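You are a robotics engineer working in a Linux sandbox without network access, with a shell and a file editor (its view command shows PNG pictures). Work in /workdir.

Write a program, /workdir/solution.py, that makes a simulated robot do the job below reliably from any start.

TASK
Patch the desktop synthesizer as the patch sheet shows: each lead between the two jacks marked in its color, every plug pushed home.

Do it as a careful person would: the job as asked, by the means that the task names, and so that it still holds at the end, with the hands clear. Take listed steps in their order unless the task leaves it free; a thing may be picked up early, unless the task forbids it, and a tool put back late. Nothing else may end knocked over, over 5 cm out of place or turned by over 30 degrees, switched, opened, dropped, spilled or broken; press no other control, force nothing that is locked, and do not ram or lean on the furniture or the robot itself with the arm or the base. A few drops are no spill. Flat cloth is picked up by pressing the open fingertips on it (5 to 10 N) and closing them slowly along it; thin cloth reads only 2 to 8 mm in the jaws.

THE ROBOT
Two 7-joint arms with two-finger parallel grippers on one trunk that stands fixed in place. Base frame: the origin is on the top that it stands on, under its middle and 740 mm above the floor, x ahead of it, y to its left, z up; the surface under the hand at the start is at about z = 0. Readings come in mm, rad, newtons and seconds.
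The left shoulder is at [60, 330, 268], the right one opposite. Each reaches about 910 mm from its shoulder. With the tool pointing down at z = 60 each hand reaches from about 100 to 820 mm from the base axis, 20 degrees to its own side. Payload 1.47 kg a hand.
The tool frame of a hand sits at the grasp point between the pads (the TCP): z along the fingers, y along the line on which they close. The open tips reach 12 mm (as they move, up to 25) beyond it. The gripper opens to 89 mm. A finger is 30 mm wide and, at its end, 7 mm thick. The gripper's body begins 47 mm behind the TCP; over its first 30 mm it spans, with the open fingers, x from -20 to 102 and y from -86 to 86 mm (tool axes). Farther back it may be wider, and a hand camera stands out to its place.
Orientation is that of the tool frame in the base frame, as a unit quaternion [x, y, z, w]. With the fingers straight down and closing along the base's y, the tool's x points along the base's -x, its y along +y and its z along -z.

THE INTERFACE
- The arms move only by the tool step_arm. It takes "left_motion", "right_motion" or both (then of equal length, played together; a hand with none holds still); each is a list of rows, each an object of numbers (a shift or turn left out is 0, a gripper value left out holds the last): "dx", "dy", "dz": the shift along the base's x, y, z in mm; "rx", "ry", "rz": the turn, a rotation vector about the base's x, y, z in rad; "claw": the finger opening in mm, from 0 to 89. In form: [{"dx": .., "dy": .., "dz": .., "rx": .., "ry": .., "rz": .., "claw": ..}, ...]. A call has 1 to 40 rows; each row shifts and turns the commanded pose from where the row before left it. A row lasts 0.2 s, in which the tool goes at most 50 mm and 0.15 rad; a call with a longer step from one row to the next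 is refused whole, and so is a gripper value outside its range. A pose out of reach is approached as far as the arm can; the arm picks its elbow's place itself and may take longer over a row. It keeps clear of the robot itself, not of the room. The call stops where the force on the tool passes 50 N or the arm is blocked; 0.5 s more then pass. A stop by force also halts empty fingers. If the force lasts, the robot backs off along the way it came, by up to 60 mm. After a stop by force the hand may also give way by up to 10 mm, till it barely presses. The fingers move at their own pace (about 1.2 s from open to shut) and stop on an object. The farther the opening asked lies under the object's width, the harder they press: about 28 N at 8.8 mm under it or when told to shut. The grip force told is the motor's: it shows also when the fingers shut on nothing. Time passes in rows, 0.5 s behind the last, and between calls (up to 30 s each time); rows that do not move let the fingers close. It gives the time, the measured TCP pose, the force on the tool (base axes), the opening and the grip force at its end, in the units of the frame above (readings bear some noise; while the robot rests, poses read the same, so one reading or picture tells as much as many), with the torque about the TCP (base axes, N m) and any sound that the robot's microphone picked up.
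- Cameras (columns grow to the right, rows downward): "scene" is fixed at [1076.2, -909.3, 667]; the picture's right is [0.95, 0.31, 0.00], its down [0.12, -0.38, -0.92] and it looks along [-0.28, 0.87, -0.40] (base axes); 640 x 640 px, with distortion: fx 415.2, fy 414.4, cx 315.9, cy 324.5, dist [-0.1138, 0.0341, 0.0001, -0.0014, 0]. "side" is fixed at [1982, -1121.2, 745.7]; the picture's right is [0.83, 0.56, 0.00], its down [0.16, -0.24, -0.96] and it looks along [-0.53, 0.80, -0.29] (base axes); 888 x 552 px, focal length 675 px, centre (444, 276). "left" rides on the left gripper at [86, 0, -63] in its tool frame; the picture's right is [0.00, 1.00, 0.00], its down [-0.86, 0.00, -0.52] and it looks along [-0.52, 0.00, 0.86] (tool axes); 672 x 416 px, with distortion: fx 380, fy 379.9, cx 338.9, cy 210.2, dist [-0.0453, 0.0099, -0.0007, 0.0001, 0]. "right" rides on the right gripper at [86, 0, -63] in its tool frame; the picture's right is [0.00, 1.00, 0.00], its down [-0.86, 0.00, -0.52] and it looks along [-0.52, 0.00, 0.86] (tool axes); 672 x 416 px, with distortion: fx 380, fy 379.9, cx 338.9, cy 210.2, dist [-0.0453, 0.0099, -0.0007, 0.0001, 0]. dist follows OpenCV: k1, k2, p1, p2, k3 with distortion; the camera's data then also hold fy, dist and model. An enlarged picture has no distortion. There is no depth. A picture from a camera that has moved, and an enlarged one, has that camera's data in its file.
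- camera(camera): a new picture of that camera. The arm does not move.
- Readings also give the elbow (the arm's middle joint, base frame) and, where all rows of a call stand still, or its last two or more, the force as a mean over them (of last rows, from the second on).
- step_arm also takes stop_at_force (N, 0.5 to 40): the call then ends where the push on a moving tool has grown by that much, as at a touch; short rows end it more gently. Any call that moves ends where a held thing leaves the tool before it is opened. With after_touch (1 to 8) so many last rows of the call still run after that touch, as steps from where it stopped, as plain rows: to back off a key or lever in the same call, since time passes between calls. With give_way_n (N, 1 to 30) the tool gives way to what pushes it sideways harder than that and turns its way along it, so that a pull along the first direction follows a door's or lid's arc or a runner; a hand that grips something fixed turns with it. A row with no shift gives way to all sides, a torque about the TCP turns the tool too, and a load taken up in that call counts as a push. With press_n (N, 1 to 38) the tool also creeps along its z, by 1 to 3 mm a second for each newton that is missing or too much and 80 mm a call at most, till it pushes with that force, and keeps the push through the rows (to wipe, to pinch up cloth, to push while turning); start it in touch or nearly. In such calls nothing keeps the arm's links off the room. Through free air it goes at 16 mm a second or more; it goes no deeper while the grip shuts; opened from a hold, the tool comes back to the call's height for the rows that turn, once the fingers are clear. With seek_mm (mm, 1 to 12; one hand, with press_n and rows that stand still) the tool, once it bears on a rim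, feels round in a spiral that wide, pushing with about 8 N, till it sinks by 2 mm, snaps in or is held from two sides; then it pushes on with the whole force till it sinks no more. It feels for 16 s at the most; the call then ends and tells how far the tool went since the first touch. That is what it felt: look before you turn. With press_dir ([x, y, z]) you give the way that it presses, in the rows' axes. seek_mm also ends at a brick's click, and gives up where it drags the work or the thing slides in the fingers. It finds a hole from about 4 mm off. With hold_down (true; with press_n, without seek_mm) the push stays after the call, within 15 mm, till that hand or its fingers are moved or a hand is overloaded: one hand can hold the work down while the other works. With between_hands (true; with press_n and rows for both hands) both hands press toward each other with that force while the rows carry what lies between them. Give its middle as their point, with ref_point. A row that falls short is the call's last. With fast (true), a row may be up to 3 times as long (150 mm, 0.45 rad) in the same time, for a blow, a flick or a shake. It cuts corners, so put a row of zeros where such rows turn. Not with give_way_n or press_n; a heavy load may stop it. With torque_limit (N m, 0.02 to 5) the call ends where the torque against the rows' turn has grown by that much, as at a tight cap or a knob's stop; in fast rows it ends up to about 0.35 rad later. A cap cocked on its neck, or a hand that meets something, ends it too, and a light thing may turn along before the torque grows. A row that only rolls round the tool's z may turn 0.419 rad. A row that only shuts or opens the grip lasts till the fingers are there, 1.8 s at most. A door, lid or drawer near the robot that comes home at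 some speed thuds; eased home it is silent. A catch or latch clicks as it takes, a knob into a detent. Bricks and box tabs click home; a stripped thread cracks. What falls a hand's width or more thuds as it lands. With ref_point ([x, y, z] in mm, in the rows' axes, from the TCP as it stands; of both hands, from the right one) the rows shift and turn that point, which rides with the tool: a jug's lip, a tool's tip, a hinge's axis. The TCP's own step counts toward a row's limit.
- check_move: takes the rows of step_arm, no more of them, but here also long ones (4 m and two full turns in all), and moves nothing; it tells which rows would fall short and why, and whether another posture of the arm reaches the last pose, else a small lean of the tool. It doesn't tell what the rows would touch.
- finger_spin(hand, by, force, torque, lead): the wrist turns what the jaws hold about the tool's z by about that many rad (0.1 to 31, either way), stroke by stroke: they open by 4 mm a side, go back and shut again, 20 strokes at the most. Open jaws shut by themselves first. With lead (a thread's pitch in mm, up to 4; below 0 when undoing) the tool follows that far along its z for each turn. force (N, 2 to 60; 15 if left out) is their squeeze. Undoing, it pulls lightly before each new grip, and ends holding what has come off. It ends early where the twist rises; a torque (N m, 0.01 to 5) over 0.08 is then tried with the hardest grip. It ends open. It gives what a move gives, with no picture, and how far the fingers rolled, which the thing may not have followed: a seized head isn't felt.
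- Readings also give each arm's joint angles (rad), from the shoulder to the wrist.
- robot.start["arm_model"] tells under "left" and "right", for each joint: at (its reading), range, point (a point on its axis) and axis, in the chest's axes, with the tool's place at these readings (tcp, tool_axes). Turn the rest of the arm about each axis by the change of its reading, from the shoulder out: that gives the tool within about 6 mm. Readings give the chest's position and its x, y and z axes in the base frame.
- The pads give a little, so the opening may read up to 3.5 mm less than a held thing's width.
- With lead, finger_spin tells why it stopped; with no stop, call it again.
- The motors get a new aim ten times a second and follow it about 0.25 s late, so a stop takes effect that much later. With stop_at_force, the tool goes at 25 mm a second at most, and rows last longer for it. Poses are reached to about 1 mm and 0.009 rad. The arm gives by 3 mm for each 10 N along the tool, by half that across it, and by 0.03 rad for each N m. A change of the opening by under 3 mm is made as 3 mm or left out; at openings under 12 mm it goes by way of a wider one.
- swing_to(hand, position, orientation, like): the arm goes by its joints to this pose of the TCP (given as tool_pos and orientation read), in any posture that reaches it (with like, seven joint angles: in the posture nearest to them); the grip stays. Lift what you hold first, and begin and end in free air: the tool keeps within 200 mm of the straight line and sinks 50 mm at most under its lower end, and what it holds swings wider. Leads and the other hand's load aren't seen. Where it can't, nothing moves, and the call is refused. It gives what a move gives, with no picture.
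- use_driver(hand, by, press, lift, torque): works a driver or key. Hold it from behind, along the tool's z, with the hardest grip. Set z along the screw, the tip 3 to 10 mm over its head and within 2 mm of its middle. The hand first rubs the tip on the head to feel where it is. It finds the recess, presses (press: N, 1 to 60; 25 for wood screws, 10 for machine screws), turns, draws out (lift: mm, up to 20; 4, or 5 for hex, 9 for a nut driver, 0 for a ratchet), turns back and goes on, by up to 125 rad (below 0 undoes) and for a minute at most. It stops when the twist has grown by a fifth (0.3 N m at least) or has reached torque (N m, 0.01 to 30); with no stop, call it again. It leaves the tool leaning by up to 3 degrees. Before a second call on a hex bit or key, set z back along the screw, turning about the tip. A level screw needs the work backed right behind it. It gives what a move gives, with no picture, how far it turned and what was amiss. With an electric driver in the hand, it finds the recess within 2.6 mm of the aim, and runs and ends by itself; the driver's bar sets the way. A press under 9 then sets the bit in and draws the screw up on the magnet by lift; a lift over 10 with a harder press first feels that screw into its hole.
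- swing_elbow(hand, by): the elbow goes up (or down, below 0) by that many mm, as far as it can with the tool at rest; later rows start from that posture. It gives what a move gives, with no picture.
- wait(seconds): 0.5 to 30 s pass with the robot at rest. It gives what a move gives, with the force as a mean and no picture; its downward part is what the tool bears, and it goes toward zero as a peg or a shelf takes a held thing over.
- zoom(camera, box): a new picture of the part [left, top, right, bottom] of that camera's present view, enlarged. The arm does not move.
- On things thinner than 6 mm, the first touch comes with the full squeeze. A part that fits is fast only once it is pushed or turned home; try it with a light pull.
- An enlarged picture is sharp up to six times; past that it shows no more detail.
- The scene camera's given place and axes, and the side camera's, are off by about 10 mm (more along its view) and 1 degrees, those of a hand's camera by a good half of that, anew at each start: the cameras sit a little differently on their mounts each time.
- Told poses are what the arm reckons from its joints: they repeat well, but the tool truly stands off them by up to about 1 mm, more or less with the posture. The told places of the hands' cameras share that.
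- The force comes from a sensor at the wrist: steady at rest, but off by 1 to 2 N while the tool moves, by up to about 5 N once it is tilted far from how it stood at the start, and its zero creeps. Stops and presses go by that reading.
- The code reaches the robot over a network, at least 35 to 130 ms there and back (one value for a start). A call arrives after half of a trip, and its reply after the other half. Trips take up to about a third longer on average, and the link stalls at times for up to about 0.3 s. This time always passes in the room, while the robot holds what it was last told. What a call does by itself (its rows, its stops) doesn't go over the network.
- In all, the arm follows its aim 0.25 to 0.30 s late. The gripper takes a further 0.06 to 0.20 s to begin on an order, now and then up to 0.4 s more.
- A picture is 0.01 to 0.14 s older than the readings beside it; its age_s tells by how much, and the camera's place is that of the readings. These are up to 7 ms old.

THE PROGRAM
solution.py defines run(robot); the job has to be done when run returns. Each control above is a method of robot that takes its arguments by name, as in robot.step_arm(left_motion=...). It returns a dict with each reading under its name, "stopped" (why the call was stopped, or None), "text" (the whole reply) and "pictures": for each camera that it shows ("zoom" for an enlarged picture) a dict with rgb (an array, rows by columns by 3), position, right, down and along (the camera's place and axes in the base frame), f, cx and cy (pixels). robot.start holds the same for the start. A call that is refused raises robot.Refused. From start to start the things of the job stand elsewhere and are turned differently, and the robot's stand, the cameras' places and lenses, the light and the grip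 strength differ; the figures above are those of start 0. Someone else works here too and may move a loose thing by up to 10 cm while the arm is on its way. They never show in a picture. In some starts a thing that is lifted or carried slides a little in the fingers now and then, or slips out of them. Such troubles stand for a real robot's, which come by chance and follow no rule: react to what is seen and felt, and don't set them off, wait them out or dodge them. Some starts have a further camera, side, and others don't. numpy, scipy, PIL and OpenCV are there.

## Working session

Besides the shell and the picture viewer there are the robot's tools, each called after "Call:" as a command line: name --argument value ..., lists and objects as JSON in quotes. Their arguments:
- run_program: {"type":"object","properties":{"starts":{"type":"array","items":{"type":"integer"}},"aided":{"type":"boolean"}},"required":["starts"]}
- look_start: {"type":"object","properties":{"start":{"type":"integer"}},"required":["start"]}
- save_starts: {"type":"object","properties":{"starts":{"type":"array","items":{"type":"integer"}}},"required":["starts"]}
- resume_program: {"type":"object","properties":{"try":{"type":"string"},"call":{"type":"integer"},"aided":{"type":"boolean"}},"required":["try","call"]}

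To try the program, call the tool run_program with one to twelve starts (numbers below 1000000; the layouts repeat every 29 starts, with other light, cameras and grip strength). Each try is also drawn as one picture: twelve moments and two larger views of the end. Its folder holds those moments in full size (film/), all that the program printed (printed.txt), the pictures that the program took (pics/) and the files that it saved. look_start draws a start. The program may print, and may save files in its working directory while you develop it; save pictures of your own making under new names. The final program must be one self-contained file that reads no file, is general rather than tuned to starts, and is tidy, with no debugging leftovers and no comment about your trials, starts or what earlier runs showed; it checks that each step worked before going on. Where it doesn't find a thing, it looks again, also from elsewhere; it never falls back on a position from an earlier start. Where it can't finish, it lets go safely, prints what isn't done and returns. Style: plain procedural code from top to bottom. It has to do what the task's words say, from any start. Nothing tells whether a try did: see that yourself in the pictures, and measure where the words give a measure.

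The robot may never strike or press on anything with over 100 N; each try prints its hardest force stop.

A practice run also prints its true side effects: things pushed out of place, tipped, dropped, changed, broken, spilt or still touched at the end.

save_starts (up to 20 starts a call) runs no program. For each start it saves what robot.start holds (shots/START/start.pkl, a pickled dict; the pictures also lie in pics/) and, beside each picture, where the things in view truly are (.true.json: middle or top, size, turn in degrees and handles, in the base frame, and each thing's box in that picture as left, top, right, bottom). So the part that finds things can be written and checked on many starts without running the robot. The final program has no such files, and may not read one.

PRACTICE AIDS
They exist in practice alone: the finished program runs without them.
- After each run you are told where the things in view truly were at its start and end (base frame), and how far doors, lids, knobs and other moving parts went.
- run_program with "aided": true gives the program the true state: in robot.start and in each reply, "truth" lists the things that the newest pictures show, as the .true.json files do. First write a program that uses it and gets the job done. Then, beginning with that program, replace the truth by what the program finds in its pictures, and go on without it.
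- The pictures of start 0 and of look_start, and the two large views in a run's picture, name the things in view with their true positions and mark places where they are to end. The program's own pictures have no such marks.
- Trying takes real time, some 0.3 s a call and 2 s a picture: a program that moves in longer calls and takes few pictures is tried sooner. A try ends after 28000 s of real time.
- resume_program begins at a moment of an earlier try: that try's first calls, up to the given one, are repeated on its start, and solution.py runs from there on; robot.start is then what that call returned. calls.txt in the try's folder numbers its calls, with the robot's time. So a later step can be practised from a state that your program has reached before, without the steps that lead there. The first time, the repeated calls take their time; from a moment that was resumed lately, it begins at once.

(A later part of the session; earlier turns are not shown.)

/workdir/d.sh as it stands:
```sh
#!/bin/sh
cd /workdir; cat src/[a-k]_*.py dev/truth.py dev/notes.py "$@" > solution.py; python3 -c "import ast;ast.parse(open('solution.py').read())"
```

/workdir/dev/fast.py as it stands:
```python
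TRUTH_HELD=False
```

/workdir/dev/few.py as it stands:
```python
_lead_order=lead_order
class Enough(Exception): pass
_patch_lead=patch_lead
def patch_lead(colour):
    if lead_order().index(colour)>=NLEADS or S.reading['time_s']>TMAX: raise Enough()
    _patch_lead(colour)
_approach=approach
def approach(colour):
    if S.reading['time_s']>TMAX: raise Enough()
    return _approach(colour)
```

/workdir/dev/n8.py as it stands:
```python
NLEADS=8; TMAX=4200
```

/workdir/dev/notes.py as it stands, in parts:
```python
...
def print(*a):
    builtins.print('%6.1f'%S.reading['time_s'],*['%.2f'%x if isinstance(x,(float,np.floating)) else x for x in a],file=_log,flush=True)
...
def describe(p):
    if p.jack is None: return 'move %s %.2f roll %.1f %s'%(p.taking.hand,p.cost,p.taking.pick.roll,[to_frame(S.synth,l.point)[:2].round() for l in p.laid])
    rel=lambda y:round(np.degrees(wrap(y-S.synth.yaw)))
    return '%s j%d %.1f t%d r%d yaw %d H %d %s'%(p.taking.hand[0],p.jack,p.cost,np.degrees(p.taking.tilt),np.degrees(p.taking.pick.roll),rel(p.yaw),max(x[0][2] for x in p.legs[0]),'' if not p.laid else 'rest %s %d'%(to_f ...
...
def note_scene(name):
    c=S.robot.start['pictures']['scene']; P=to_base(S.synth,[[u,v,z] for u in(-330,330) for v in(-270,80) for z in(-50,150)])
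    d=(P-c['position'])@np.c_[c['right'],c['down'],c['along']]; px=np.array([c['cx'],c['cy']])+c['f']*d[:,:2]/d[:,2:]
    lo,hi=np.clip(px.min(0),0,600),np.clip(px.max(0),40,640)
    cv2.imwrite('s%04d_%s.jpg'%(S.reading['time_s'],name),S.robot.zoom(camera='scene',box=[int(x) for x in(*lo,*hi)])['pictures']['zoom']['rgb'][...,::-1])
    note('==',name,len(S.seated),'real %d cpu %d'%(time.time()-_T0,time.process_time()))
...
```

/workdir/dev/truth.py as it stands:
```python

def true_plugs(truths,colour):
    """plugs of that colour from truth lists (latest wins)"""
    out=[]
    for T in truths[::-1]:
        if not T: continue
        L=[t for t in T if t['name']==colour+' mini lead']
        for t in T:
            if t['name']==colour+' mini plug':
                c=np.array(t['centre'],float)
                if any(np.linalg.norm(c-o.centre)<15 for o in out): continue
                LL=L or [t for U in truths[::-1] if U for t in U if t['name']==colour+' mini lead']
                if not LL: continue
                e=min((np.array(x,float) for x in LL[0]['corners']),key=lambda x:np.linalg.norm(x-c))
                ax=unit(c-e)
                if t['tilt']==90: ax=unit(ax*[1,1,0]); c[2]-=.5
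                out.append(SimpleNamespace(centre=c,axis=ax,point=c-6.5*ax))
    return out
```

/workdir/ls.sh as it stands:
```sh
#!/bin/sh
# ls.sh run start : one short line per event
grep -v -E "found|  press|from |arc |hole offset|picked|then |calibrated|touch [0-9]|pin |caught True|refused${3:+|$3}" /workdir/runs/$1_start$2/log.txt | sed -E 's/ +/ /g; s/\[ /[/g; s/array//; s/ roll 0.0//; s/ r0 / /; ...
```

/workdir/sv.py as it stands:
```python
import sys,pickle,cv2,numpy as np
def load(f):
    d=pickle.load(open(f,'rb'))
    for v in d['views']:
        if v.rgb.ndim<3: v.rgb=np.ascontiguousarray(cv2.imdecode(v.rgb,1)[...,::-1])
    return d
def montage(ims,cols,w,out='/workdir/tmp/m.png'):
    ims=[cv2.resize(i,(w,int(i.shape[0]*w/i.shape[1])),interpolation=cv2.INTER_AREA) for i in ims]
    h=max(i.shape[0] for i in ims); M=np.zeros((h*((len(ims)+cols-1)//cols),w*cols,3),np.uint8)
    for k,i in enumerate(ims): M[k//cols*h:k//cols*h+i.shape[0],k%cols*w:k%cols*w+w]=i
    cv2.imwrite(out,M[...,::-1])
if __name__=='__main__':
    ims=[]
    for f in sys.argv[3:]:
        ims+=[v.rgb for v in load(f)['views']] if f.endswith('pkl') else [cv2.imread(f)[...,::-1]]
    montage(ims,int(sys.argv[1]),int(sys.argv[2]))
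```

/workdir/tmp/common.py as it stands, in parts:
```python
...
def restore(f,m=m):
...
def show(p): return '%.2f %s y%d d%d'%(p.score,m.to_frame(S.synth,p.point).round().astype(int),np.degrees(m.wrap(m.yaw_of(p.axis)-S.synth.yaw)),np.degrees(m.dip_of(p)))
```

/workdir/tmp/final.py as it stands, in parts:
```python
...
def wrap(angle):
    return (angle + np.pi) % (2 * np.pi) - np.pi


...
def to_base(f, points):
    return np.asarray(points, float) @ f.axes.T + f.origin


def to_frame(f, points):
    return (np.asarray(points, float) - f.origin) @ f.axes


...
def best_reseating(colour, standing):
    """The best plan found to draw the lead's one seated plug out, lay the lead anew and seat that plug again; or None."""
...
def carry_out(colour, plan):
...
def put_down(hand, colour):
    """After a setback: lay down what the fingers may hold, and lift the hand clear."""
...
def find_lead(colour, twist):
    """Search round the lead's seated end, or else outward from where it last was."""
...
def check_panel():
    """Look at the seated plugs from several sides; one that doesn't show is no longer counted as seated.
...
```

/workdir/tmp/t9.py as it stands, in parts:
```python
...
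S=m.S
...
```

```bash
cd /workdir/tmp && cat > rs.py <<'EOF'
from common import *
for f,c in [(sys.argv[1],sys.argv[2])]:
    d=restore(f); print(S.seated,{k:[show(p) for p in v] for k,v in S.lying.items() if v})
    S.last_place={c:m.to_base(S.synth,[-181,-91,-28])}
    S.missed=[S.last_place[c]]
    t=time.time(); p=m.best_reseating(c,None); print(time.time()-t, p and m.describe(p))
    if p:
        print(np.degrees(m.wrap(p.taking.pick.yaw-S.synth.yaw)), [len(l) for l in p.legs])
        for l in p.legs:
            for s in l[::2]: print('  ',m.to_frame(S.synth,s.place).round(),np.degrees(m.wrap(s.yaw-S.synth.yaw)).round(),round(s.lean,2))
EOF
(python3 rs.py ../runs/041_start388/views/1294_cable.pkl green &
 time python3 t9.py 11 ; wait) 2>&1 | cut -c1-170; head -c 1500 t9.py
```

```text
{1: 'red', 2: 'red', 4: 'orange', 5: 'orange', 8: 'yellow', 3: 'yellow', 10: 'green'} {'green': ['0.74 [-178  -94  -28] y-131 d62'], 'pink': ['0.63 [343  61 -37] y87 d-10
7.800683498382568 r j7 2.5 t20 r0 yaw -120 H 365 rest [123 -30   9] 7
26.681269637390535 [20, 13]
   [24. 12. 41.] 27.0 -0.35
   [  9.   4. 114.] 27.0 -0.25
   [ -6.  -3. 186.] 27.0 -0.15
   [-22. -11. 259.] 27.0 -0.05
   [-15. -21. 297.] 14.0 0.06
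   [ 13. -33. 300.] -13.0 0.17
   [ 41. -45. 304.] -39.0 0.28
   [ 69. -58. 308.] -66.0 0.39
   [ 97. -70. 311.] -93.0 0.5
   [125. -82. 315.] -120.0 0.61
   [125. -82. 285.] -120.0 0.61
   [ 76. -74. 262.] -120.0 0.61
   [ 31. -67. 226.] -120.0 0.47
   [ -8. -60. 179.] -120.0 0.2
   [-48. -54. 132.] -120.0 -0.07
   [-87. -48.  85.] -120.0 -0.35
   [-87. -48.  33.] -120.0 -0.35
start 11 feet [ 337.  341. -320.  400.]
red r j1 1.5 t55 r0 yaw 140 H 345 rest [ -14 -164 -41] -30 5s | r j2 0.6 t55 r0 yaw 20 H 135  0s
ora r j4 2.7 t55 r-17 yaw -140 H 365 rest [ 69 -30  9] 7 8s | r j5 0.3 t55 r0 yaw 20 H 135  0s
yel l j8 2.8 t55 r0 yaw 160 H 345 rest [ 100 -157 -41] -50 7s | l j3 1.0 t55 r0 yaw -40 H 225  0s
gre r j10 3.0 t55 r0 yaw 20 H 345 rest [-122 -157 -41] -130 7s | r j7 0.5 t55 r0 yaw -100 H 221  0s
pin l j14 2.6 t55 r0 yaw 40 H 345 rest [ -73 -162 -41] -140 6s | l j9 0.8 t55 r0 yaw -100 H 217  0s
pur r j12 4.1 t55 r0 yaw 0 H 345 rest [-170 -163 -41] -150 8s | r j13 0.8 t55 r0 yaw 20 H 215  0s
blu l j17 3.8 t54 r0 yaw 20 H 345 rest [ -62 -164 -41] -150 6s | l j11 1.9 t55 r0 yaw -80 H 225  0s
whi l j18 1.9 t55 r0 yaw 160 H 345 rest [ 316 -157 -32] -50 6s | l j15 0.9 t55 r0 yaw -100 H 224  0s

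real	0m56.098s
user	1m3.363s
sys	0m0.653s
import sys,os; sys.path.insert(0,'/workdir')
import pickle,time,glob,numpy as np,cv2,json
import solution as m
from types import SimpleNamespace as NS
np.set_printoptions(precision=1,suppress=True,linewidth=170)
S=m.S
exec('\n'.join(l for l in open('/workdir/dev/notes.py').read().split('def note_held')[0].split('def describe')[1:]).join(['def describe','']),m.__dict__)
L=pickle.load(open('/workdir/tmp/layouts.pkl','rb'))
RL=pickle.load(open('/workdir/tmp/layouts_real.pkl','rb'))
import copy
def setup(s):
    d=copy.deepcopy(RL.get(s) or L[s])
    m.get_ready(NS(start=pickle.load(open(f'/workdir/shots/{s}/start.pkl','rb'))))
    S.synth,S.sheet,S.patch=d['synth'],d['sheet'],d['patch']; S.free_height=190; S.lying=d['lying']
    for c,p in S.lying.items():
        if len(p)==1: p.append(NS(point=p[0].point-294*p[0].axis,axis=-p[0].axis))
    def lane(c,a,b,w):
        A,B=S.lying[a],S.lying[b]
        S.lying[c]=[NS(point=p.point+w*(min(B,key=lambda o:np.linalg.norm(o.point-p.point)).point-p.point),axis=p.axis) for p in A]
    if s not in RL: lane('pink','yellow','blue',.5); lane('white','yellow','blue',-.5); lane('purple','red','green',-1)
    for P in S.lying.values():
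        for p in P: p.beyond=0
    m.map_table()
    S.laid_at={c:[] for c in S.patch}
    S.reading=dict(S.reading)
    for h in m.HANDS: S.reading[h+'_joint angles']=m.PARKED
def play(N=8):
    for c in m.lead_order()[:N]:
        for k in range(4):
            if not m.loose_count(c): break
            t=time
```

```bash
cd /workdir && ./ls.sh 041 388 'rock|sideways' | sed -n 18,48p; sed -n 692,703p runs/041_start388/calls.txt | cut -c1-140; cat dev/notes.py | head -80
```

```text
768 seen 0.98 [108 -168 -40] yaw -60 dip 15 off 14 err [0 -0 1 ] 0 deg
844 == yellow 6
844 green r j10 2 t55 yaw 20 H 345 rest [-149 -130 -41] -140
898 seen 0.92 [-327 108 -35] yaw 84 dip -2 off 0 err [-1 -0 1] 2 deg
898 green r j10 2 t55 yaw 20 H 345 rest [-149 -130 -41] -140
1005 == green 7
1005 green r j7 0 t55 yaw -100 H 221 
1024 seen 0.85 [-181 -91 -28] yaw -120 dip 56 off 52 err [0 -0 -0] 4 deg
1032 touched at [0 0 9]
1036 ! the fingers got no good hold of the plug (0 mm)
1036 == fail_green 7
1038 hooked 0 [-184 -98 -14] F [0 0 1] the force on the tool changed by as much as was asked; the 
1038 == hooked 7
1042 hooked 1 [-184 -99 -8] F [-0 0 0] the force on the tool changed by as much as was asked; the 
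1042 == hooked 7
1133 green r j7 3 t35 r-16 yaw -100 H 225 
1158 seen 0.71 [-184 -95 -24] yaw -152 dip 78 off 4 err [-0 0 3] 28 deg
1164 touched at [1 -0 4]
1168 ! the fingers got no good hold of the plug (0 mm)
1168 == fail_green 7
1294 holds 128 [-107 -26 44] 152 [-85 -18 46] 176 [-62 -13 47]
1294 ! no way to take the green lead
1294 == fail_green 7
1388 green l j7 5 t36 r-16 yaw -100 H 225 
1407 seen 0.89 [-178 -93 -28] yaw -124 dip 61 off 0 err [-0 0 0] 9 deg
1414 touched at [0 -0 6]
1417 ! the fingers got no good hold of the plug (2 mm)
1417 == fail_green 7
1537 holds 136 [-102 -24 44] 112 [-123 -35 40] 160 [-79 -17 47] 184 [-57 -12 53]
1537 ! no way to take the green lead
1537 == fail_green 7
692 1165.7 s step_arm
693 1166.9 s step_arm
694 1168.1 s step_arm
695 1168.2 s zoom
696 1169.0 s step_arm
697 1177.6 s step_arm
698 1178.4 s step_arm
699 1179.5 s swing_to
700 1180.6 s wait
701 1180.6 s camera
702 1181.9 s swing_to
703 1184.0 s swing_to

# ---- dev only
import pickle, builtins, os, re, time
np.set_printoptions(precision=1,suppress=True,linewidth=170)
_log=open('log.txt','w'); os.makedirs('views',exist_ok=True); _T0=time.time()
START=int(re.search(r'start(\d+)',os.getcwd()).group(1)) if 'start' in os.getcwd() else None
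def print(*a):
    builtins.print('%6.1f'%S.reading['time_s'],*['%.2f'%x if isinstance(x,(float,np.floating)) else x for x in a],file=_log,flush=True)
def note(*a): print(' ',*a)
def note_if(c,*a):
    if c: note(*a)
class _Rob:
    def __init__(s,r): s.r=r; s.truth=None
    def __getattr__(s,k):
        f=getattr(s.r,k)
        if k in('camera','zoom','step_arm','swing_to','wait'):
            def g(**a):
                x=f(**a); s.truth=x.get('truth') or s.truth
                if 'heard' in x['text'] and 'snap' not in x['text']: note('SOUND',[l for l in x['text'].splitlines() if 'heard' in l])
                if x.get('stopped') and 'changed by as much' not in x['stopped']: note('STOP',x['stopped'])
                return x
            return g
        return f
_make_view=make_view
def make_view(hand,picture):
    v=_make_view(hand,picture); v.truth=S.robot.truth; v.time=S.reading['time_s']; return v
_K=[0]
def note_view(kind,*views,**k):
    vs=[SimpleNamespace(**{**vars(v),'rgb':cv2.imencode('.jpg',v.rgb[...,::-1],[1,97,cv2.IMWRITE_JPEG_SAMPLING_FACTOR,cv2.IMWRITE_JPEG_SAMPLING_FACTOR_444])[1]}) for v in views]
    pickle.dump(dict(k,views=vs,synth=S.synth,sheet=S.sheet,mount=S.mount,seated=dict(S.seated),lens=S.lens,lying=S.lying,patch=S.patch,table=getattr(S,'table',None),boards=getattr(S,'boards',None),reading={k:v for k,v in S.reading.items() if k not in('pictures',)}),open('views/%04d_%s.pkl'%(S.reading['time_s'],kind),'wb'))
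    if not os.path.exists('views/tables.pkl'): pickle.dump({h:{c:t.astype(np.float16) for c,t in T.items()} for h,T in S.colour_table.items()},open('views/tables.pkl','wb'))
def describe(p):
    if p.jack is None: return 'move %s %.2f roll %.1f %s'%(p.taking.hand,p.cost,p.taking.pick.roll,[to_frame(S.synth,l.point)[:2].round() for l in p.laid])
    rel=lambda y:round(np.degrees(wrap(y-S.synth.yaw)))
    return '%s j%d %.1f t%d r%d yaw %d H %d %s'%(p.taking.hand[0],p.jack,p.cost,np.degrees(p.taking.tilt),np.degrees(p.taking.pick.roll),rel(p.yaw),max(x[0][2] for x in p.legs[0]),'' if not p.laid else 'rest %s %d'%(to_frame(S.synth,p.laid[0].point).round().astype(int),rel(yaw_of(p.laid[0].axis))))
def show(p): return '%.2f %s y%d d%d'%(p.score,to_frame(S.synth,p.point).round().astype(int),np.degrees(wrap(yaw_of(p.axis)-S.synth.yaw)),np.degrees(dip_of(p)))
def note_held(tag,hand,ahead=None):
    t=''
    if 'truth' in S.robot.start and TRUTH_HELD:
        S.robot.camera(camera=hand); p,R=pose_now(hand)
        T=[t for t in S.robot.truth or [] if t['name'].endswith('mini plug') and np.linalg.norm(t['centre']-p)<55]
        if T: x=min(T,key=lambda t:np.linalg.norm(t['centre']-p-R@[-4,0,30])); t='T tilt %d %s z%d'%(x['tilt'],R.T@(x['centre']-p),x['centre'][2])
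    a=heading(station_now(hand)[1]); note(tag,t,'F',force_now(hand)@np.c_[a,np.cross(a,UP),UP],'w%.1f'%S.reading[hand+'_grip_width'])
TRUTH_HELD=True
def note_seen(colour,p,old):
    T=true_plugs([S.robot.truth],colour); t=''
    if T:
        q=min(T,key=lambda q:np.linalg.norm(p.point-q.point)); e=p.point-q.point
        t='err %s %d deg'%(np.array([e@q.axis,e@np.cross(UP,q.axis),e[2]]),np.degrees(np.arccos(min(1,p.axis@q.axis))))
    note('seen',p.score,to_frame(S.synth,p.point),'yaw %d dip %d'%(np.degrees(wrap(yaw_of(p.axis)-S.synth.yaw)),np.degrees(dip_of(p))),'off %d'%np.linalg.norm(p.point-old.point),t)
def note_scene(name):
    c=S.robot.start['pictures']['scene']; P=to_base(S.synth,[[u,v,z] for u in(-330,330) for v in(-270,80) for z in(-50,150)])
    d=(P-c['position'])@np.c_[c['right'],c['down'],c['along']]; px=np.array([c['cx'],c['cy']])+c['f']*d[:,:2]/d[:,2:]
    lo,hi=np.clip(px.min(0),0,600),np.clip(px.max(0),40,640)
    cv2.imwrite('s%04d_%s.jpg'%(S.reading['time_s'],name),S.robot.zoom(camera='scene',box=[int(x) for x in(*lo,*hi)])['pictures']['zoom']['rgb'][...,::-1])
    note('==',name,len(S.seated),'real %d cpu %d'%(time.time()-_T0,time.process_time()))
def _far(plan,c0):
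    if 'truth' not in S.robot.start or not plan.laid: return None
    c=S.robot.start['pictures']['scene']; d=(c0-c['position'])@np.c_[c['right'],c['down'],c['along']]; px=np.array([c['cx'],c['cy']])+c['f']*d[:2]/d[2]
    lo,hi=np.clip(px-45,0,580),np.clip(px+45,60,640); S.robot.zoom(camera='scene',box=[int(x) for x in(*lo,*hi)])
    T=[t for t in S.robot.truth or [] if t['name']==S.colour+' mini plug' and np.linalg.norm(t['centre']-c0)<140 and np.linalg.norm(t['centre']-pose_now(plan.taking.hand)[0])>60]
    return min(T,key=lambda t:np.linalg.norm(t['centre']-c0)) if T else None
HANG=0
def note_hang(plan):
    st=station_now(plan.taking.hand); out=[]
    for k in range(HANG):
        t=_far(plan,st.place-65*heading(st.yaw)-265*UP)
        if t: out.append(((t['centre']-st.place)@turn(UP*st.yaw)).round().astype(int).tolist())
        command('wait',seconds=0.5)
    if HANG: note('hang',out)
def note_far(plan):
    t=HANG and plan.laid and _far(plan,plan.laid[-1].point)
    if t: note('far',to_frame(S.synth,t['centre']).round(),'tilt',t['tilt'])
_carry_out=carry_out
def carry_out(colour,plan):
    S.colour=colour; _carry_out(colour,plan)
_run=run
def run(robot):
    try: _run(_Rob(robot))
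    except Exception as e:
```

```bash
cd /workdir && cat > dev/b388.py <<'EOF'
TMAX=9999
def attempt(colour,way):
    try:
        S.trying=None
        if not S.lying[colour] and way is not approach_seated: find_lead(colour,0)
        plan=way(colour)
        if plan is None: print('no plan'); return
        carry_out(colour,plan); note_scene(colour+'_'+way.__name__)
    except Setback as e:
        print('!',colour,e); note_scene('fail_'+colour); put_down(S.hand,colour)
def body(robot):
    S.last_place['green']=to_base(S.synth,[-181,-91,-28]); S.missed=[S.last_place['green']]*2; S.lying['green']=[]
    check_panel()
    attempt('green',approach_seated)
    patch_lead('green')
    attempt('pink',approach)
    attempt('pink',approach_seated)
    patch_lead('pink')
    check_panel()
EOF
python3 tmp/mkres.py runs/041_start388/views/1195_check.pkl dev/b388.py && ./d.sh dev/n8.py dev/few.py dev/fast.py dev/res.py
```

```text
350672
```

Call:
resume_program --try "041_start388" --call 698 --aided true

```text
start 388: the program ran to its end; ended at 1708 s after 335 calls; force stops 0; side effects: none; picture: runs/042_start388/film.png
truly, at the start (base frame, mm): red mini lead middle [497.0, -279.0, 11.0]; red mini plug middle [650.0, -279.0, 14.0], turned -93.0 degrees; red mini plug middle [343.0, -279.0, 14.0], turned 87.0 degrees; orange mini lead middle [497.0, -343.0, 11.0]; orange mini plug middle [650.0, -343.0, 14.0], turned -92.0 degrees; orange mini plug middle [343.0, -343.0, 14.0], turned 88.0 degrees; yellow mini lead middle [485.0, 335.0, 11.0]; yellow mini plug middle [639.0, 341.0, 14.0], turned -90.0 degrees; yellow mini plug middle [332.0, 330.0, 14.0], turned 90.0 degrees; green mini lead middle [497.0, -311.0, 11.0]; green mini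 plug middle [650.0, -311.0, 14.0], turned -93.0 degrees; green mini plug middle [343.0, -311.0, 14.0], turned 87.0 degrees; blue mini lead middle [483.0, 399.0, 11.0]; blue mini plug middle [636.0, 405.0, 14.0], turned -90.0 degrees; blue mini plug middle [330.0, 394.0, 14.0], turned 90.0 degrees; purple mini lead middle [497.0, -247.0, 11.0]
truly, at the end (base frame, mm): red mini lead middle [496.0, -139.0, 84.0]; red mini plug middle [434.0, -122.0, 57.0], turned -65.0 degrees; red mini plug middle [503.0, -170.0, 57.0], turned 53.0 degrees; orange mini lead middle [435.0, -111.0, 97.0]; orange mini plug middle [429.0, -68.0, 57.0], turned -64.0 degrees; orange mini plug middle [498.0, -116.0, 57.0], turned 140.0 degrees; yellow mini lead middle [426.0, -77.0, 116.0]; yellow mini plug middle [424.0, -14.0, 57.0], turned 71.0 degrees; yellow mini plug middle [464.0, -97.0, 57.0], turned -141.0 degrees; green mini lead middle [423.0, -18.0, 119.0]; green mini plug middle [419.0, 40.0, 57.0], turned -63.0 degrees; green mini plug middle [493.0, -62.0, 57.0], turned 160.0 degrees; blue mini lead middle [483.0, 399.0, 11.0]; blue mini plug middle [636.0, 405.0, 14.0], turned -89.0 degrees; blue mini plug middle [330.0, 394.0, 14.0], turned 91.0 degrees; purple mini lead middle [497.0, -247.0, 11.0]
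```

```bash
cd /workdir; grep -v -E "found|  press|from |arc |hole offset|calibrated|touch [0-9]|pin |caught True|refused|rock|sideways" runs/042_start388/log.txt | cut -c1-170; ls runs/042_start388/*.jpg
```

```text
1194.6   plan rescue 0 r j7 2.5 t20 r0 yaw -120 H 365 rest [123 -30   9] 7
1204.0   then r j7 2.5 t20 r0 yaw -120 H 365 rest [123 -30   9] 7
1210.4   picked  F [0.2 0.  0.3] w11.5
1210.4   SOUND ['heard: pop']
1214.0   pulled None  F [-0.2 -0.5  0. ] w11.2
1220.4   felt 3 20 [ -1.  -1. 163.] F [-0.3 -0.6  0.4] the force on the tool changed by as much as was asked; the
1220.4   == felt 6 real 2281 cpu 9
1298.7   hooked 0 [-99. -60.   9.] F [0.  0.7 0.5] the force on the tool changed by as much as was asked; the 
1298.7   == hooked 7 real 2527 cpu 10
1301.8   hooked 1 [-99. -58.  10.] F [0.3 0.4 0.1] the force on the tool changed by as much as was asked; the 
1301.8   == hooked 7 real 2539 cpu 10
1304.7   hooked 2 [-98. -58.  11.] F [ 0.7 -0.2  0.4] the force on the tool changed by as much as was asked; the 
1304.7   == hooked 7 real 2548 cpu 10
1314.8   == green_approach_seated 7 real 2565 cpu 10
1314.8   plan green r j10 0.3 t55 r0 yaw 20 H 135 
1324.5   seen 0.89 [125.1 -23.2   6.9] yaw -35 dip -3 off 7 err [-1.2 -0.2  1.4] 3 deg
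1324.5   plan green l j10 0.6 t55 r0 yaw -20 H 135 
1340.1   then l j10 0.3 t55 r0 yaw -20 H 135 
1346.7   picked  F [-0.5  1.9  0.5] w11.2
1396.0   == green 8 real 2752 cpu 11
1396.0   plan pink l j9 2.5 t55 r0 yaw -160 H 345 rest [ 148 -164  -41] -30
1411.4   seen 0.96 [ 328.5 -231.4  -35.6] yaw -93 dip 0 off 3 
1411.4   plan pink l j9 2.4 t55 r0 yaw -160 H 345 rest [ 148 -164  -41] -30
1419.3   then l j9 2.5 t55 r0 yaw -160 H 345 rest [ 148 -164  -41] -30
1426.4   picked  F [1.  1.4 0.4] w11.2
1514.3   == pink_approach 9 real 3032 cpu 18
1514.3   plan rescue 0 l j9 3.2 t20 r0 yaw -160 H 345 rest [ 148 -164  -41] -30
1522.8   then l j9 3.2 t20 r0 yaw -160 H 345 rest [ 148 -164  -41] -30
1529.0   picked  F [ 1.2 -1.   0.6] w11.5
1529.0   SOUND ['heard: pop']
1532.7   pulled None  F [ 1.3 -0.7  0.1] w11.2
1610.0   == pink_approach_seated 9 real 3276 cpu 19
1610.0   plan pink l j14 0.3 t55 r0 yaw 0 H 135 
1620.5   seen 0.97 [ 152.  -165.9  -43.1] yaw -52 dip 8 off 4 
1620.5   then l j14 0.7 t54 r0 yaw 0 H 135 
1629.3   picked  F [-0.4  1.9  0.4] w11.2
1686.7   == pink 10 real 3459 cpu 20
runs/042_start388/s1220_felt.jpg
runs/042_start388/s1298_hooked.jpg
runs/042_start388/s1301_hooked.jpg
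runs/042_start388/s1304_hooked.jpg
runs/042_start388/s1314_green_approach_seated.jpg
runs/042_start388/s1396_green.jpg
runs/042_start388/s1514_pink_approach.jpg
runs/042_start388/s1610_pink_approach_seated.jpg
runs/042_start388/s1686_pink.jpg
```

```bash
cd /workdir && cat src/d_cam.py src/e_synth.py src/f_sheet.py src/g_survey.py
```

```text
# ---------------------------------------------------------------- cameras

CAMERA_IN_TOOL = np.array([86.0, 0.0, -63.0])
CAMERA_TILT = np.radians(31.1)
MOUNT_SPREAD = np.array([5, 5, 8, 0.009, 0.009, 0.009])  # how far a camera may sit from its told place
POSE_SPREAD = np.array([0.5, 0.5, 0.5, 0.0015, 0.0015, 0.0015])  # and the hand from its own


def make_view(hand, picture):
    """A picture without distortion, with the camera's told place."""
    rgb, f, centre = picture["rgb"], picture["f"], np.array([picture["cx"], picture["cy"]])
    if "dist" in picture:
        told = np.array([[f, 0, centre[0]], [0, picture["fy"], centre[1]], [0, 0, 1]])
        square = np.array([[f, 0, centre[0]], [0, f, centre[1]], [0, 0, 1]])
        rgb = cv2.undistort(rgb, told, np.array(picture["dist"], float), None, square)
    axes = Rotation.from_matrix(np.c_[picture["right"], picture["down"], picture["along"]]).as_matrix()
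    return SimpleNamespace(hand=hand, rgb=rgb, f=f, centre=centre, told=(np.array(picture["position"], float), axes),
                           tool=pose_now(hand))


def camera_pose(view, mount=None):
    """The camera's place, corrected by how it truly sits on its mount."""
    mount = S.mount[view.hand] if mount is None else mount
    position, axes = view.told
    return position + axes @ mount[:3], axes @ turn(mount[3:])


def project(view, points, mount=None):
    position, axes = camera_pose(view, mount)
    d = (np.asarray(points, float) - position) @ axes
    return view.centre + view.f * d[..., :2] / np.maximum(d[..., 2:], 1e-3)


def ray(view, pixel):
    position, axes = camera_pose(view)
    return position, unit(axes @ np.r_[(np.asarray(pixel) - view.centre) / view.f, 1])


def in_picture(view, points, border=0):
    pixels = project(view, points)
    return ((pixels >= border) & (pixels <= np.array(view.rgb.shape[1::-1]) - 1 - border)).all(-1)


def sample(view, points, image=None):
    """The picture's values at a grid of points in space."""
    pixels = np.clip(project(view, points), -9999, 9999).astype(np.float32)
    return cv2.remap(view.rgb if image is None else image, pixels[..., 0], pixels[..., 1], cv2.INTER_LINEAR,
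                     borderMode=cv2.BORDER_REPLICATE)


def grid(origin, across, along, half_across, half_along, pitch):
    """Points on a plane: columns run along 'across', rows along 'along'."""
    a = np.arange(-round(half_across / pitch), round(half_across / pitch) + 1) * pitch
    b = np.arange(-round(half_along / pitch), round(half_along / pitch) + 1) * pitch
    return origin + a[None, :, None] * across + b[:, None, None] * along


def look(hand):
    command("wait", seconds=0.5)
    view = make_view(hand, ask("camera", camera=hand)["pictures"][hand])
    S.lens[hand] = (view.f, view.centre, view.rgb.shape)
    return view


def look_closer(hand, points, border=12):
    """An enlarged picture of the part of the view that holds the points."""
    command("wait", seconds=0.5)
    f, centre, shape = S.lens[hand]
    position, axes = pose_now(hand)
    c, s = np.cos(CAMERA_TILT), np.sin(CAMERA_TILT)
    view = SimpleNamespace(hand=hand, f=f, centre=centre,
                           told=(position + axes @ CAMERA_IN_TOOL, axes @ [[0, -c, -s], [1, 0, 0], [0, -s, c]]))
    pixels, size = project(view, points), np.array(shape[1::-1])
    low = np.clip(pixels.min(0) - border, 0, size - 60)
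    high = np.clip(pixels.max(0) + border, low + 60, size)
    box = [int(x) for x in (*low, *high)]
    return make_view(hand, ask("zoom", camera=hand, box=box)["pictures"]["zoom"])


def viewpoint(target, yaw, slant, distance):
    """Tool pose whose camera stands toward yaw from the target and looks at it, slant away from straight down."""
    axes = tool_axes(yaw, CAMERA_TILT - slant)
    camera = target + distance * (np.sin(slant) * heading(yaw) + np.cos(slant) * UP)
    return camera - axes @ CAMERA_IN_TOOL, axes


# ---------------------------------------------------------------- finding the synthesizer

def panel_pattern(pitch):
    """The panel as seen from above, rows from its front to its back."""
    points = grid(np.zeros(3), heading(0), heading(np.pi / 2), SYNTH_HALF[0] + 6, SYNTH_HALF[1] + 6, pitch)
    u, v = points[..., 0], points[..., 1]
    pattern = MODULE_RGB[np.clip((u + 216) // 54, 0, 7).astype(int)]
    pattern[(np.abs(u) > 216) | (np.abs(v) > 72)] = (40, 28, 22)
    pattern[(np.abs(u) > SYNTH_HALF[0]) | (np.abs(v) > SYNTH_HALF[1] + 1)] = (185, 140, 90)
    return pattern.astype(np.float32)


def synth_guesses(views, centre, reach, yaws):
    """Places where the pictures look like the panel, the best first."""
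    pitch, found = 4.0, []
    pattern = panel_pattern(pitch)
    blurred = [cv2.GaussianBlur(view.rgb, (0, 0), 1.0) for view in views]
    for yaw in yaws:
        points = grid(np.r_[centre[:2], PANEL_HEIGHT], heading(yaw), heading(yaw + np.pi / 2),
                      reach + SYNTH_HALF[0], reach + SYNTH_HALF[1], pitch)
        score = sum(np.maximum(0, cv2.matchTemplate(sample(view, points, image).astype(np.float32), pattern,
                                                    cv2.TM_CCOEFF_NORMED)) ** 2
                    for view, image in zip(views, blurred))
        row, column = np.unravel_index(score.argmax(), score.shape)
        found.append((score.max(), frame(points[row + len(pattern) // 2, column + pattern.shape[1] // 2], yaw)))
    guesses = []
    for _, guess in sorted(found, key=lambda item: -item[0]):
        if all(abs(wrap(guess.yaw - g.yaw)) > 0.2 for g in guesses):
            guesses.append(guess)
    return guesses[:4]


def jack_pattern(jack, pitch, blur):
    """A jack from above: hole, nut and a printed ring that stands out from its module."""
    radius = np.linalg.norm(grid(np.zeros(3), heading(0), heading(np.pi / 2), 7.5, 7.5, pitch), axis=-1)
    light = MODULE_RGB[JACK_SLOTS[jack][0]].mean() > 128
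    pattern = np.select([radius < 2, radius < 4.3, radius < 6.2], [0, 0.5, 0 if light else 1], 0.8 if light else 0.1)
    return cv2.GaussianBlur(pattern.astype(np.float32), (0, 0), blur / pitch)


def peak_of(score):
    """Row and column of the highest value, to a fraction of a cell; None at the border."""
    row, column = np.unravel_index(score.argmax(), score.shape)
    if not (0 < row < score.shape[0] - 1 and 0 < column < score.shape[1] - 1):
        return None
    lines = score[row - 1:row + 2, column], score[row, column - 1:column + 2]
    return np.array([row, column]) + [0.5 * (a - c) / (a - 2 * b + c - 1e-9) for a, b, c in lines]


def spot_jacks(view, synth, reach):
    """The pixel of each free jack that shows within reach of where it is expected."""
    grey = cv2.cvtColor(view.rgb, cv2.COLOR_RGB2GRAY).astype(np.float32)
    places, spots, pitch = to_base(synth, JACKS), {}, 0.4
    for jack in set(np.flatnonzero(in_picture(view, places, 8))) - set(S.seated):
        pixel_size = np.linalg.norm(places[jack] - view.told[0]) / view.f
        points = grid(places[jack], synth.axes[:, 0], synth.axes[:, 1], reach + 7.5, reach + 7.5, pitch)
        score = cv2.matchTemplate(sample(view, points, grey), jack_pattern(jack, pitch, 0.3 + 0.6 * pixel_size),
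                                  cv2.TM_CCOEFF_NORMED)
        peak = peak_of(score)
        if peak is not None and score.max() > (0.68 if pixel_size > 0.25 else 0.58):
            offset = (peak[::-1] - (len(score) - 1) / 2) * pitch
            spots[jack] = project(view, places[jack] + synth.axes[:, :2] @ offset)
    return spots


def spot_errors(view, spots, synth, mount=None):
    """How far each spotted jack lies from its expected pixel, in mm at the jack."""
    places = to_base(synth, JACKS[list(spots)])
    size = np.linalg.norm(places - view.told[0], axis=1, keepdims=True) / view.f
    return (project(view, places, mount) - list(spots.values())) * size


def nudged(synth, change):
    return frame(synth.origin + [change[0], change[1], 0], synth.yaw + change[2] / 200)


def fit_synth(view, guess, reaches=(20, 6)):
    """The synthesizer's place that fits the jacks in the picture, and the jacks that agree with it."""
    synth, spots = guess, {}
    for reach in reaches:
        spots = spot_jacks(view, synth, reach)
        if len(spots) < 3:
            return guess, {}
        fit = least_squares(lambda x: spot_errors(view, spots, nudged(synth, x)).ravel(), np.zeros(3), loss="soft_l1")
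        synth = nudged(synth, fit.x)
    errors = np.linalg.norm(spot_errors(view, spots, synth), axis=1)
    return synth, {jack: spots[jack] for jack, error in zip(spots, errors) if error < 2.5}


def find_synth(views, centre=(330, 0), reach=300, yaws=np.radians(np.arange(0, 360, 4))):
    """The synthesizer's place and the jacks seen on it, from the picture that shows it best."""
    fits = [fit_synth(view, guess) for guess in synth_guesses(views, centre, reach, yaws) for view in views]
    return max(fits, key=lambda fit: len(fit[1]))


def calibrate(views):
    """Fit the cameras' mounts and the synthesizer's place to the jacks; each picture's own place is a little unsure."""
    seen = [(view, spots) for view in views for spots in [fit_synth(view, S.synth)[1]] if spots]
    if min(sum(view.hand == hand for view, _ in seen) for hand in HANDS) < 3:
        return False

    def mounts(x):
        return dict(zip(HANDS, x[3:15].reshape(2, 6) * MOUNT_SPREAD))

    def misfit(x):
        synth, mount, own = nudged(S.synth, x), mounts(x), x[15:].reshape(-1, 6) * POSE_SPREAD
        errors = [spot_errors(*pair, synth, mount[pair[0].hand] + shift).ravel() for pair, shift in zip(seen, own)]
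        return np.r_[np.arcsinh(np.concatenate(errors) / 0.2), x[3:]]

    fit = least_squares(misfit, np.zeros(15 + 6 * len(seen)))
    S.synth, S.mount = nudged(S.synth, fit.x), mounts(fit.x)
    note("calibrated", len(seen), S.synth.origin, *[np.r_[x[:3], 1000 * x[3:]] for x in S.mount.values()], "own", fit.x[15:].std())
    return np.median(np.abs(fit.fun)) < 1.5

# ---------------------------------------------------------------- reading the sheet

def sheet_slope(sheet):
    return sheet.axes @ [0, np.cos(SHEET_LEAN), np.sin(SHEET_LEAN)]


def on_sheet(sheet, across, up):
    return sheet.origin + np.multiply.outer(across, sheet.axes[:, 0]) + np.multiply.outer(up, sheet_slope(sheet))


def sheet_pattern(pitch):
    """The sheet's face without its dots and words: paper, the drawn modules and the legend's swatches."""
    points = grid(np.array([0, 155.0, 0]), heading(0), heading(np.pi / 2), 205, 145, pitch)
    across, up = points[..., 0], points[..., 1]
    u, v = across / DRAWING_SCALE, (up - DRAWING_MIDDLE) / DRAWING_SCALE
    pattern = MODULE_RGB[np.clip((u + 216) // 54, 0, 7).astype(int)]
    pattern[(np.abs(u) > 216) | (np.abs(v) > 74)] = MODULE_RGB[0]
    pattern[(np.abs(np.abs(across + 76) - 103) < 22) & (np.abs(up - 71) < 59)] *= 0.55
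    return cv2.GaussianBlur(pattern.astype(np.float32), (0, 0), 0.7)


def match_sheet(views, guess, yaws, backs, reach, pitch):
    """The best place for the sheet among the yaws and backward shifts, up to reach sideways, and its score."""
    pattern, best = sheet_pattern(pitch), (0.0, guess)
    for yaw in yaws:
        for back in backs:
            sheet = frame(to_base(guess, [0, back, 0]), guess.yaw + yaw)
            points = grid(on_sheet(sheet, 0.0, 155.0), sheet.axes[:, 0], sheet_slope(sheet), 205 + reach, 145, pitch)
            score = np.mean([np.maximum(0, cv2.matchTemplate(sample(view, points).astype(np.float32), pattern,
                                                             cv2.TM_CCOEFF_NORMED)[0]) ** 2 for view in views], 0)
            if score.max() > best[0]:
                aside = (score.argmax() - (len(score) - 1) / 2) * pitch
                best = score.max(), frame(to_base(sheet, [aside, 0, 0]), sheet.yaw)
    return np.sqrt(best[0]), best[1]


def fit_sheet(views, guess):
    for yaw_step, back_step, pitch in ((0.04, 7, 3.0), (0.012, 2, 1.5)):
        steps = np.arange(-3, 4)
        score, guess = match_sheet(views, guess, steps * yaw_step, steps * back_step, 4 * back_step + 4, pitch)
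    return score, guess


def find_sheet(views):
    """The sheet stands somewhere behind the synthesizer and faces about the same way."""
    behind = frame(S.synth.origin * [1, 1, 0], S.synth.yaw)
    _, guess = match_sheet(views, behind, np.arange(-7, 8) * 0.08, np.arange(70, 380, 14), 240, 6.0)
    return fit_sheet(views, guess)


def mean_colour(view, sheet, across, up, radius):
    return np.median(sample(view, grid(on_sheet(sheet, across, up), sheet.axes[:, 0], sheet_slope(sheet),
                                       radius, radius, 0.8)).reshape(-1, 3), 0)


def read_sheet(view, sheet):
    """The pair of jacks for each colour, or None where the dots are not all plain to see."""
    across, up = JACKS[:, 0] * DRAWING_SCALE, DRAWING_MIDDLE + JACKS[:, 1] * DRAWING_SCALE
    if not in_picture(view, on_sheet(sheet, across, up), 6).all():
        return None
    shades = np.array([*COLOURS.values(), UNMARKED])
    patch = {}
    for jack in range(len(JACKS)):
        paper = np.max([mean_colour(view, sheet, across[jack], height, 2) for height in (136.5, 283.0)], 0)
        seen = mean_colour(view, sheet, across[jack], up[jack], 2.4) / np.maximum(paper, 1)
        gain = np.clip(shades @ seen / (shades ** 2).sum(1), 0.65, 1.4)
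        misfit = np.linalg.norm(seen - gain[:, None] * shades, axis=1)
        if misfit.min() > 0.3:
            return None
        if misfit.argmin() < len(COLOURS):
            patch.setdefault(list(COLOURS)[misfit.argmin()], []).append(jack)
    return patch if patch and all(len(jacks) == 2 for jacks in patch.values()) else None


# ---------------------------------------------------------------- getting to know the table

def survey():
    """Find the synthesizer and the sheet from high above; gives the pictures that showed them."""
    for hand in HANDS:
        position, axes = pose_now(hand)
        if position[2] < 330:
            glide(hand, [(np.r_[position[:2], 335], axes)])
    for x, y, height in ((320, 200, 650), (260, 150, 700), (400, 260, 620)):
        for hand in sorted(HANDS, key=lambda h: abs(pose_now(h)[0][1])):
            travel_to_pose(hand, viewpoint(np.array([x, y if hand == "left" else -y, 0]), 0, 0, height))
        views = [look(hand) for hand in HANDS]
        synth, spots = find_synth(views)
        if len(spots) < 8:
            continue
        S.synth = synth
        score, sheet = find_sheet(views)
        if score > 0.4:
            S.sheet, S.free_height = sheet, ARCH_HEIGHT
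            return views
    raise Setback("the synthesizer and its sheet were not found")


def look_from(hand, target, yaw, slant, distance):
    """A list with the picture from that viewpoint, empty where the hand cannot get there."""
    return [look(hand)] if travel_to_pose(hand, viewpoint(target, yaw, slant, distance)) else []


def look_round(target, twist=0.0):
    """Pictures of a place from three sides, by the hand that has it at a good distance; the fingers hide what lies beyond."""
    for hand in sorted(HANDS, key=lambda h: abs(np.linalg.norm(target - foot_of(h)) - 400)):
        park(other_hand(hand))
        yaws = yaw_of(target - foot_of(hand)) + twist + np.array([-0.9, 0, 0.9])
        views = [view for yaw in yaws for view in look_from(hand, target - 30 * heading(yaw), yaw, 0.32, 465)]
        if len(views) > 1:
            return views
    return []


def look_nearer(hand):
    """A list with the picture from much nearer along the line of sight, empty where the hand cannot get there."""
    here = station_now(hand)
    sight = pose_now(hand)[1] @ [-np.sin(CAMERA_TILT), 0, np.cos(CAMERA_TILT)]
    near = here._replace(place=here.place + sight * (PANEL_HEIGHT + 65 - here.place[2]) / sight[2])
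    if not can_follow(hand, way_through(hand, [here, near])):
        return []
    go_along(hand, [near], 40)
    view = look(hand)
    go_along(hand, [here], 40)
    return [view]


def panel_views(hand, twist, near=False):
    u = np.clip(to_frame(S.synth, [400, foot_of(hand)[1] / 3, 0])[0], -100, 100)
    target = to_base(S.synth, [u, -24, 0])
    views = []
    for yaw, slant, distance in ((-1.4, 0.5, 380), (-0.5, 0.6, 400), (0.4, 0.25, 360), (1.4, 0.5, 380)):
        seen = look_from(hand, target, yaw_of(target - foot_of(hand)) + yaw + twist, slant, distance)
        views += seen + (look_nearer(hand) if seen and near and slant > 0.4 else [])
    return views


def calibrate_hands():
    """Let each hand look at the panel from several sides, till its camera is known well; gives the pictures."""
    for twist in (0.0, 0.3, -0.3):
        views = []
        for hand in HANDS:
            park(other_hand(hand))
            set_grip(hand, OPENING)
            views += panel_views(hand, twist, near=True)
        if calibrate(views):
            return views
        survey()
    raise Setback("the jacks could not be measured")


def read_patch():
    """Read the sheet until two pictures agree."""
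    readings = []
    for hand in HANDS[::-1]:
        park(other_hand(hand))
        for aside, slant in ((0.15, 0.65), (-0.15, 0.55), (0.45, 0.7), (-0.45, 0.7)):
            for view in look_from(hand, on_sheet(S.sheet, 0.0, 255.0), S.sheet.yaw - np.pi / 2 + aside, slant, 420):
                score, sheet = fit_sheet([view], S.sheet)
                if score < 0.45:
                    score, sheet = find_sheet([view])
                if score < 0.45:
                    continue
                S.sheet, patch = sheet, read_sheet(view, sheet)
                if patch and patch in readings:
                    return patch
                readings.append(patch)
    raise Setback("the sheet could not be read")
```

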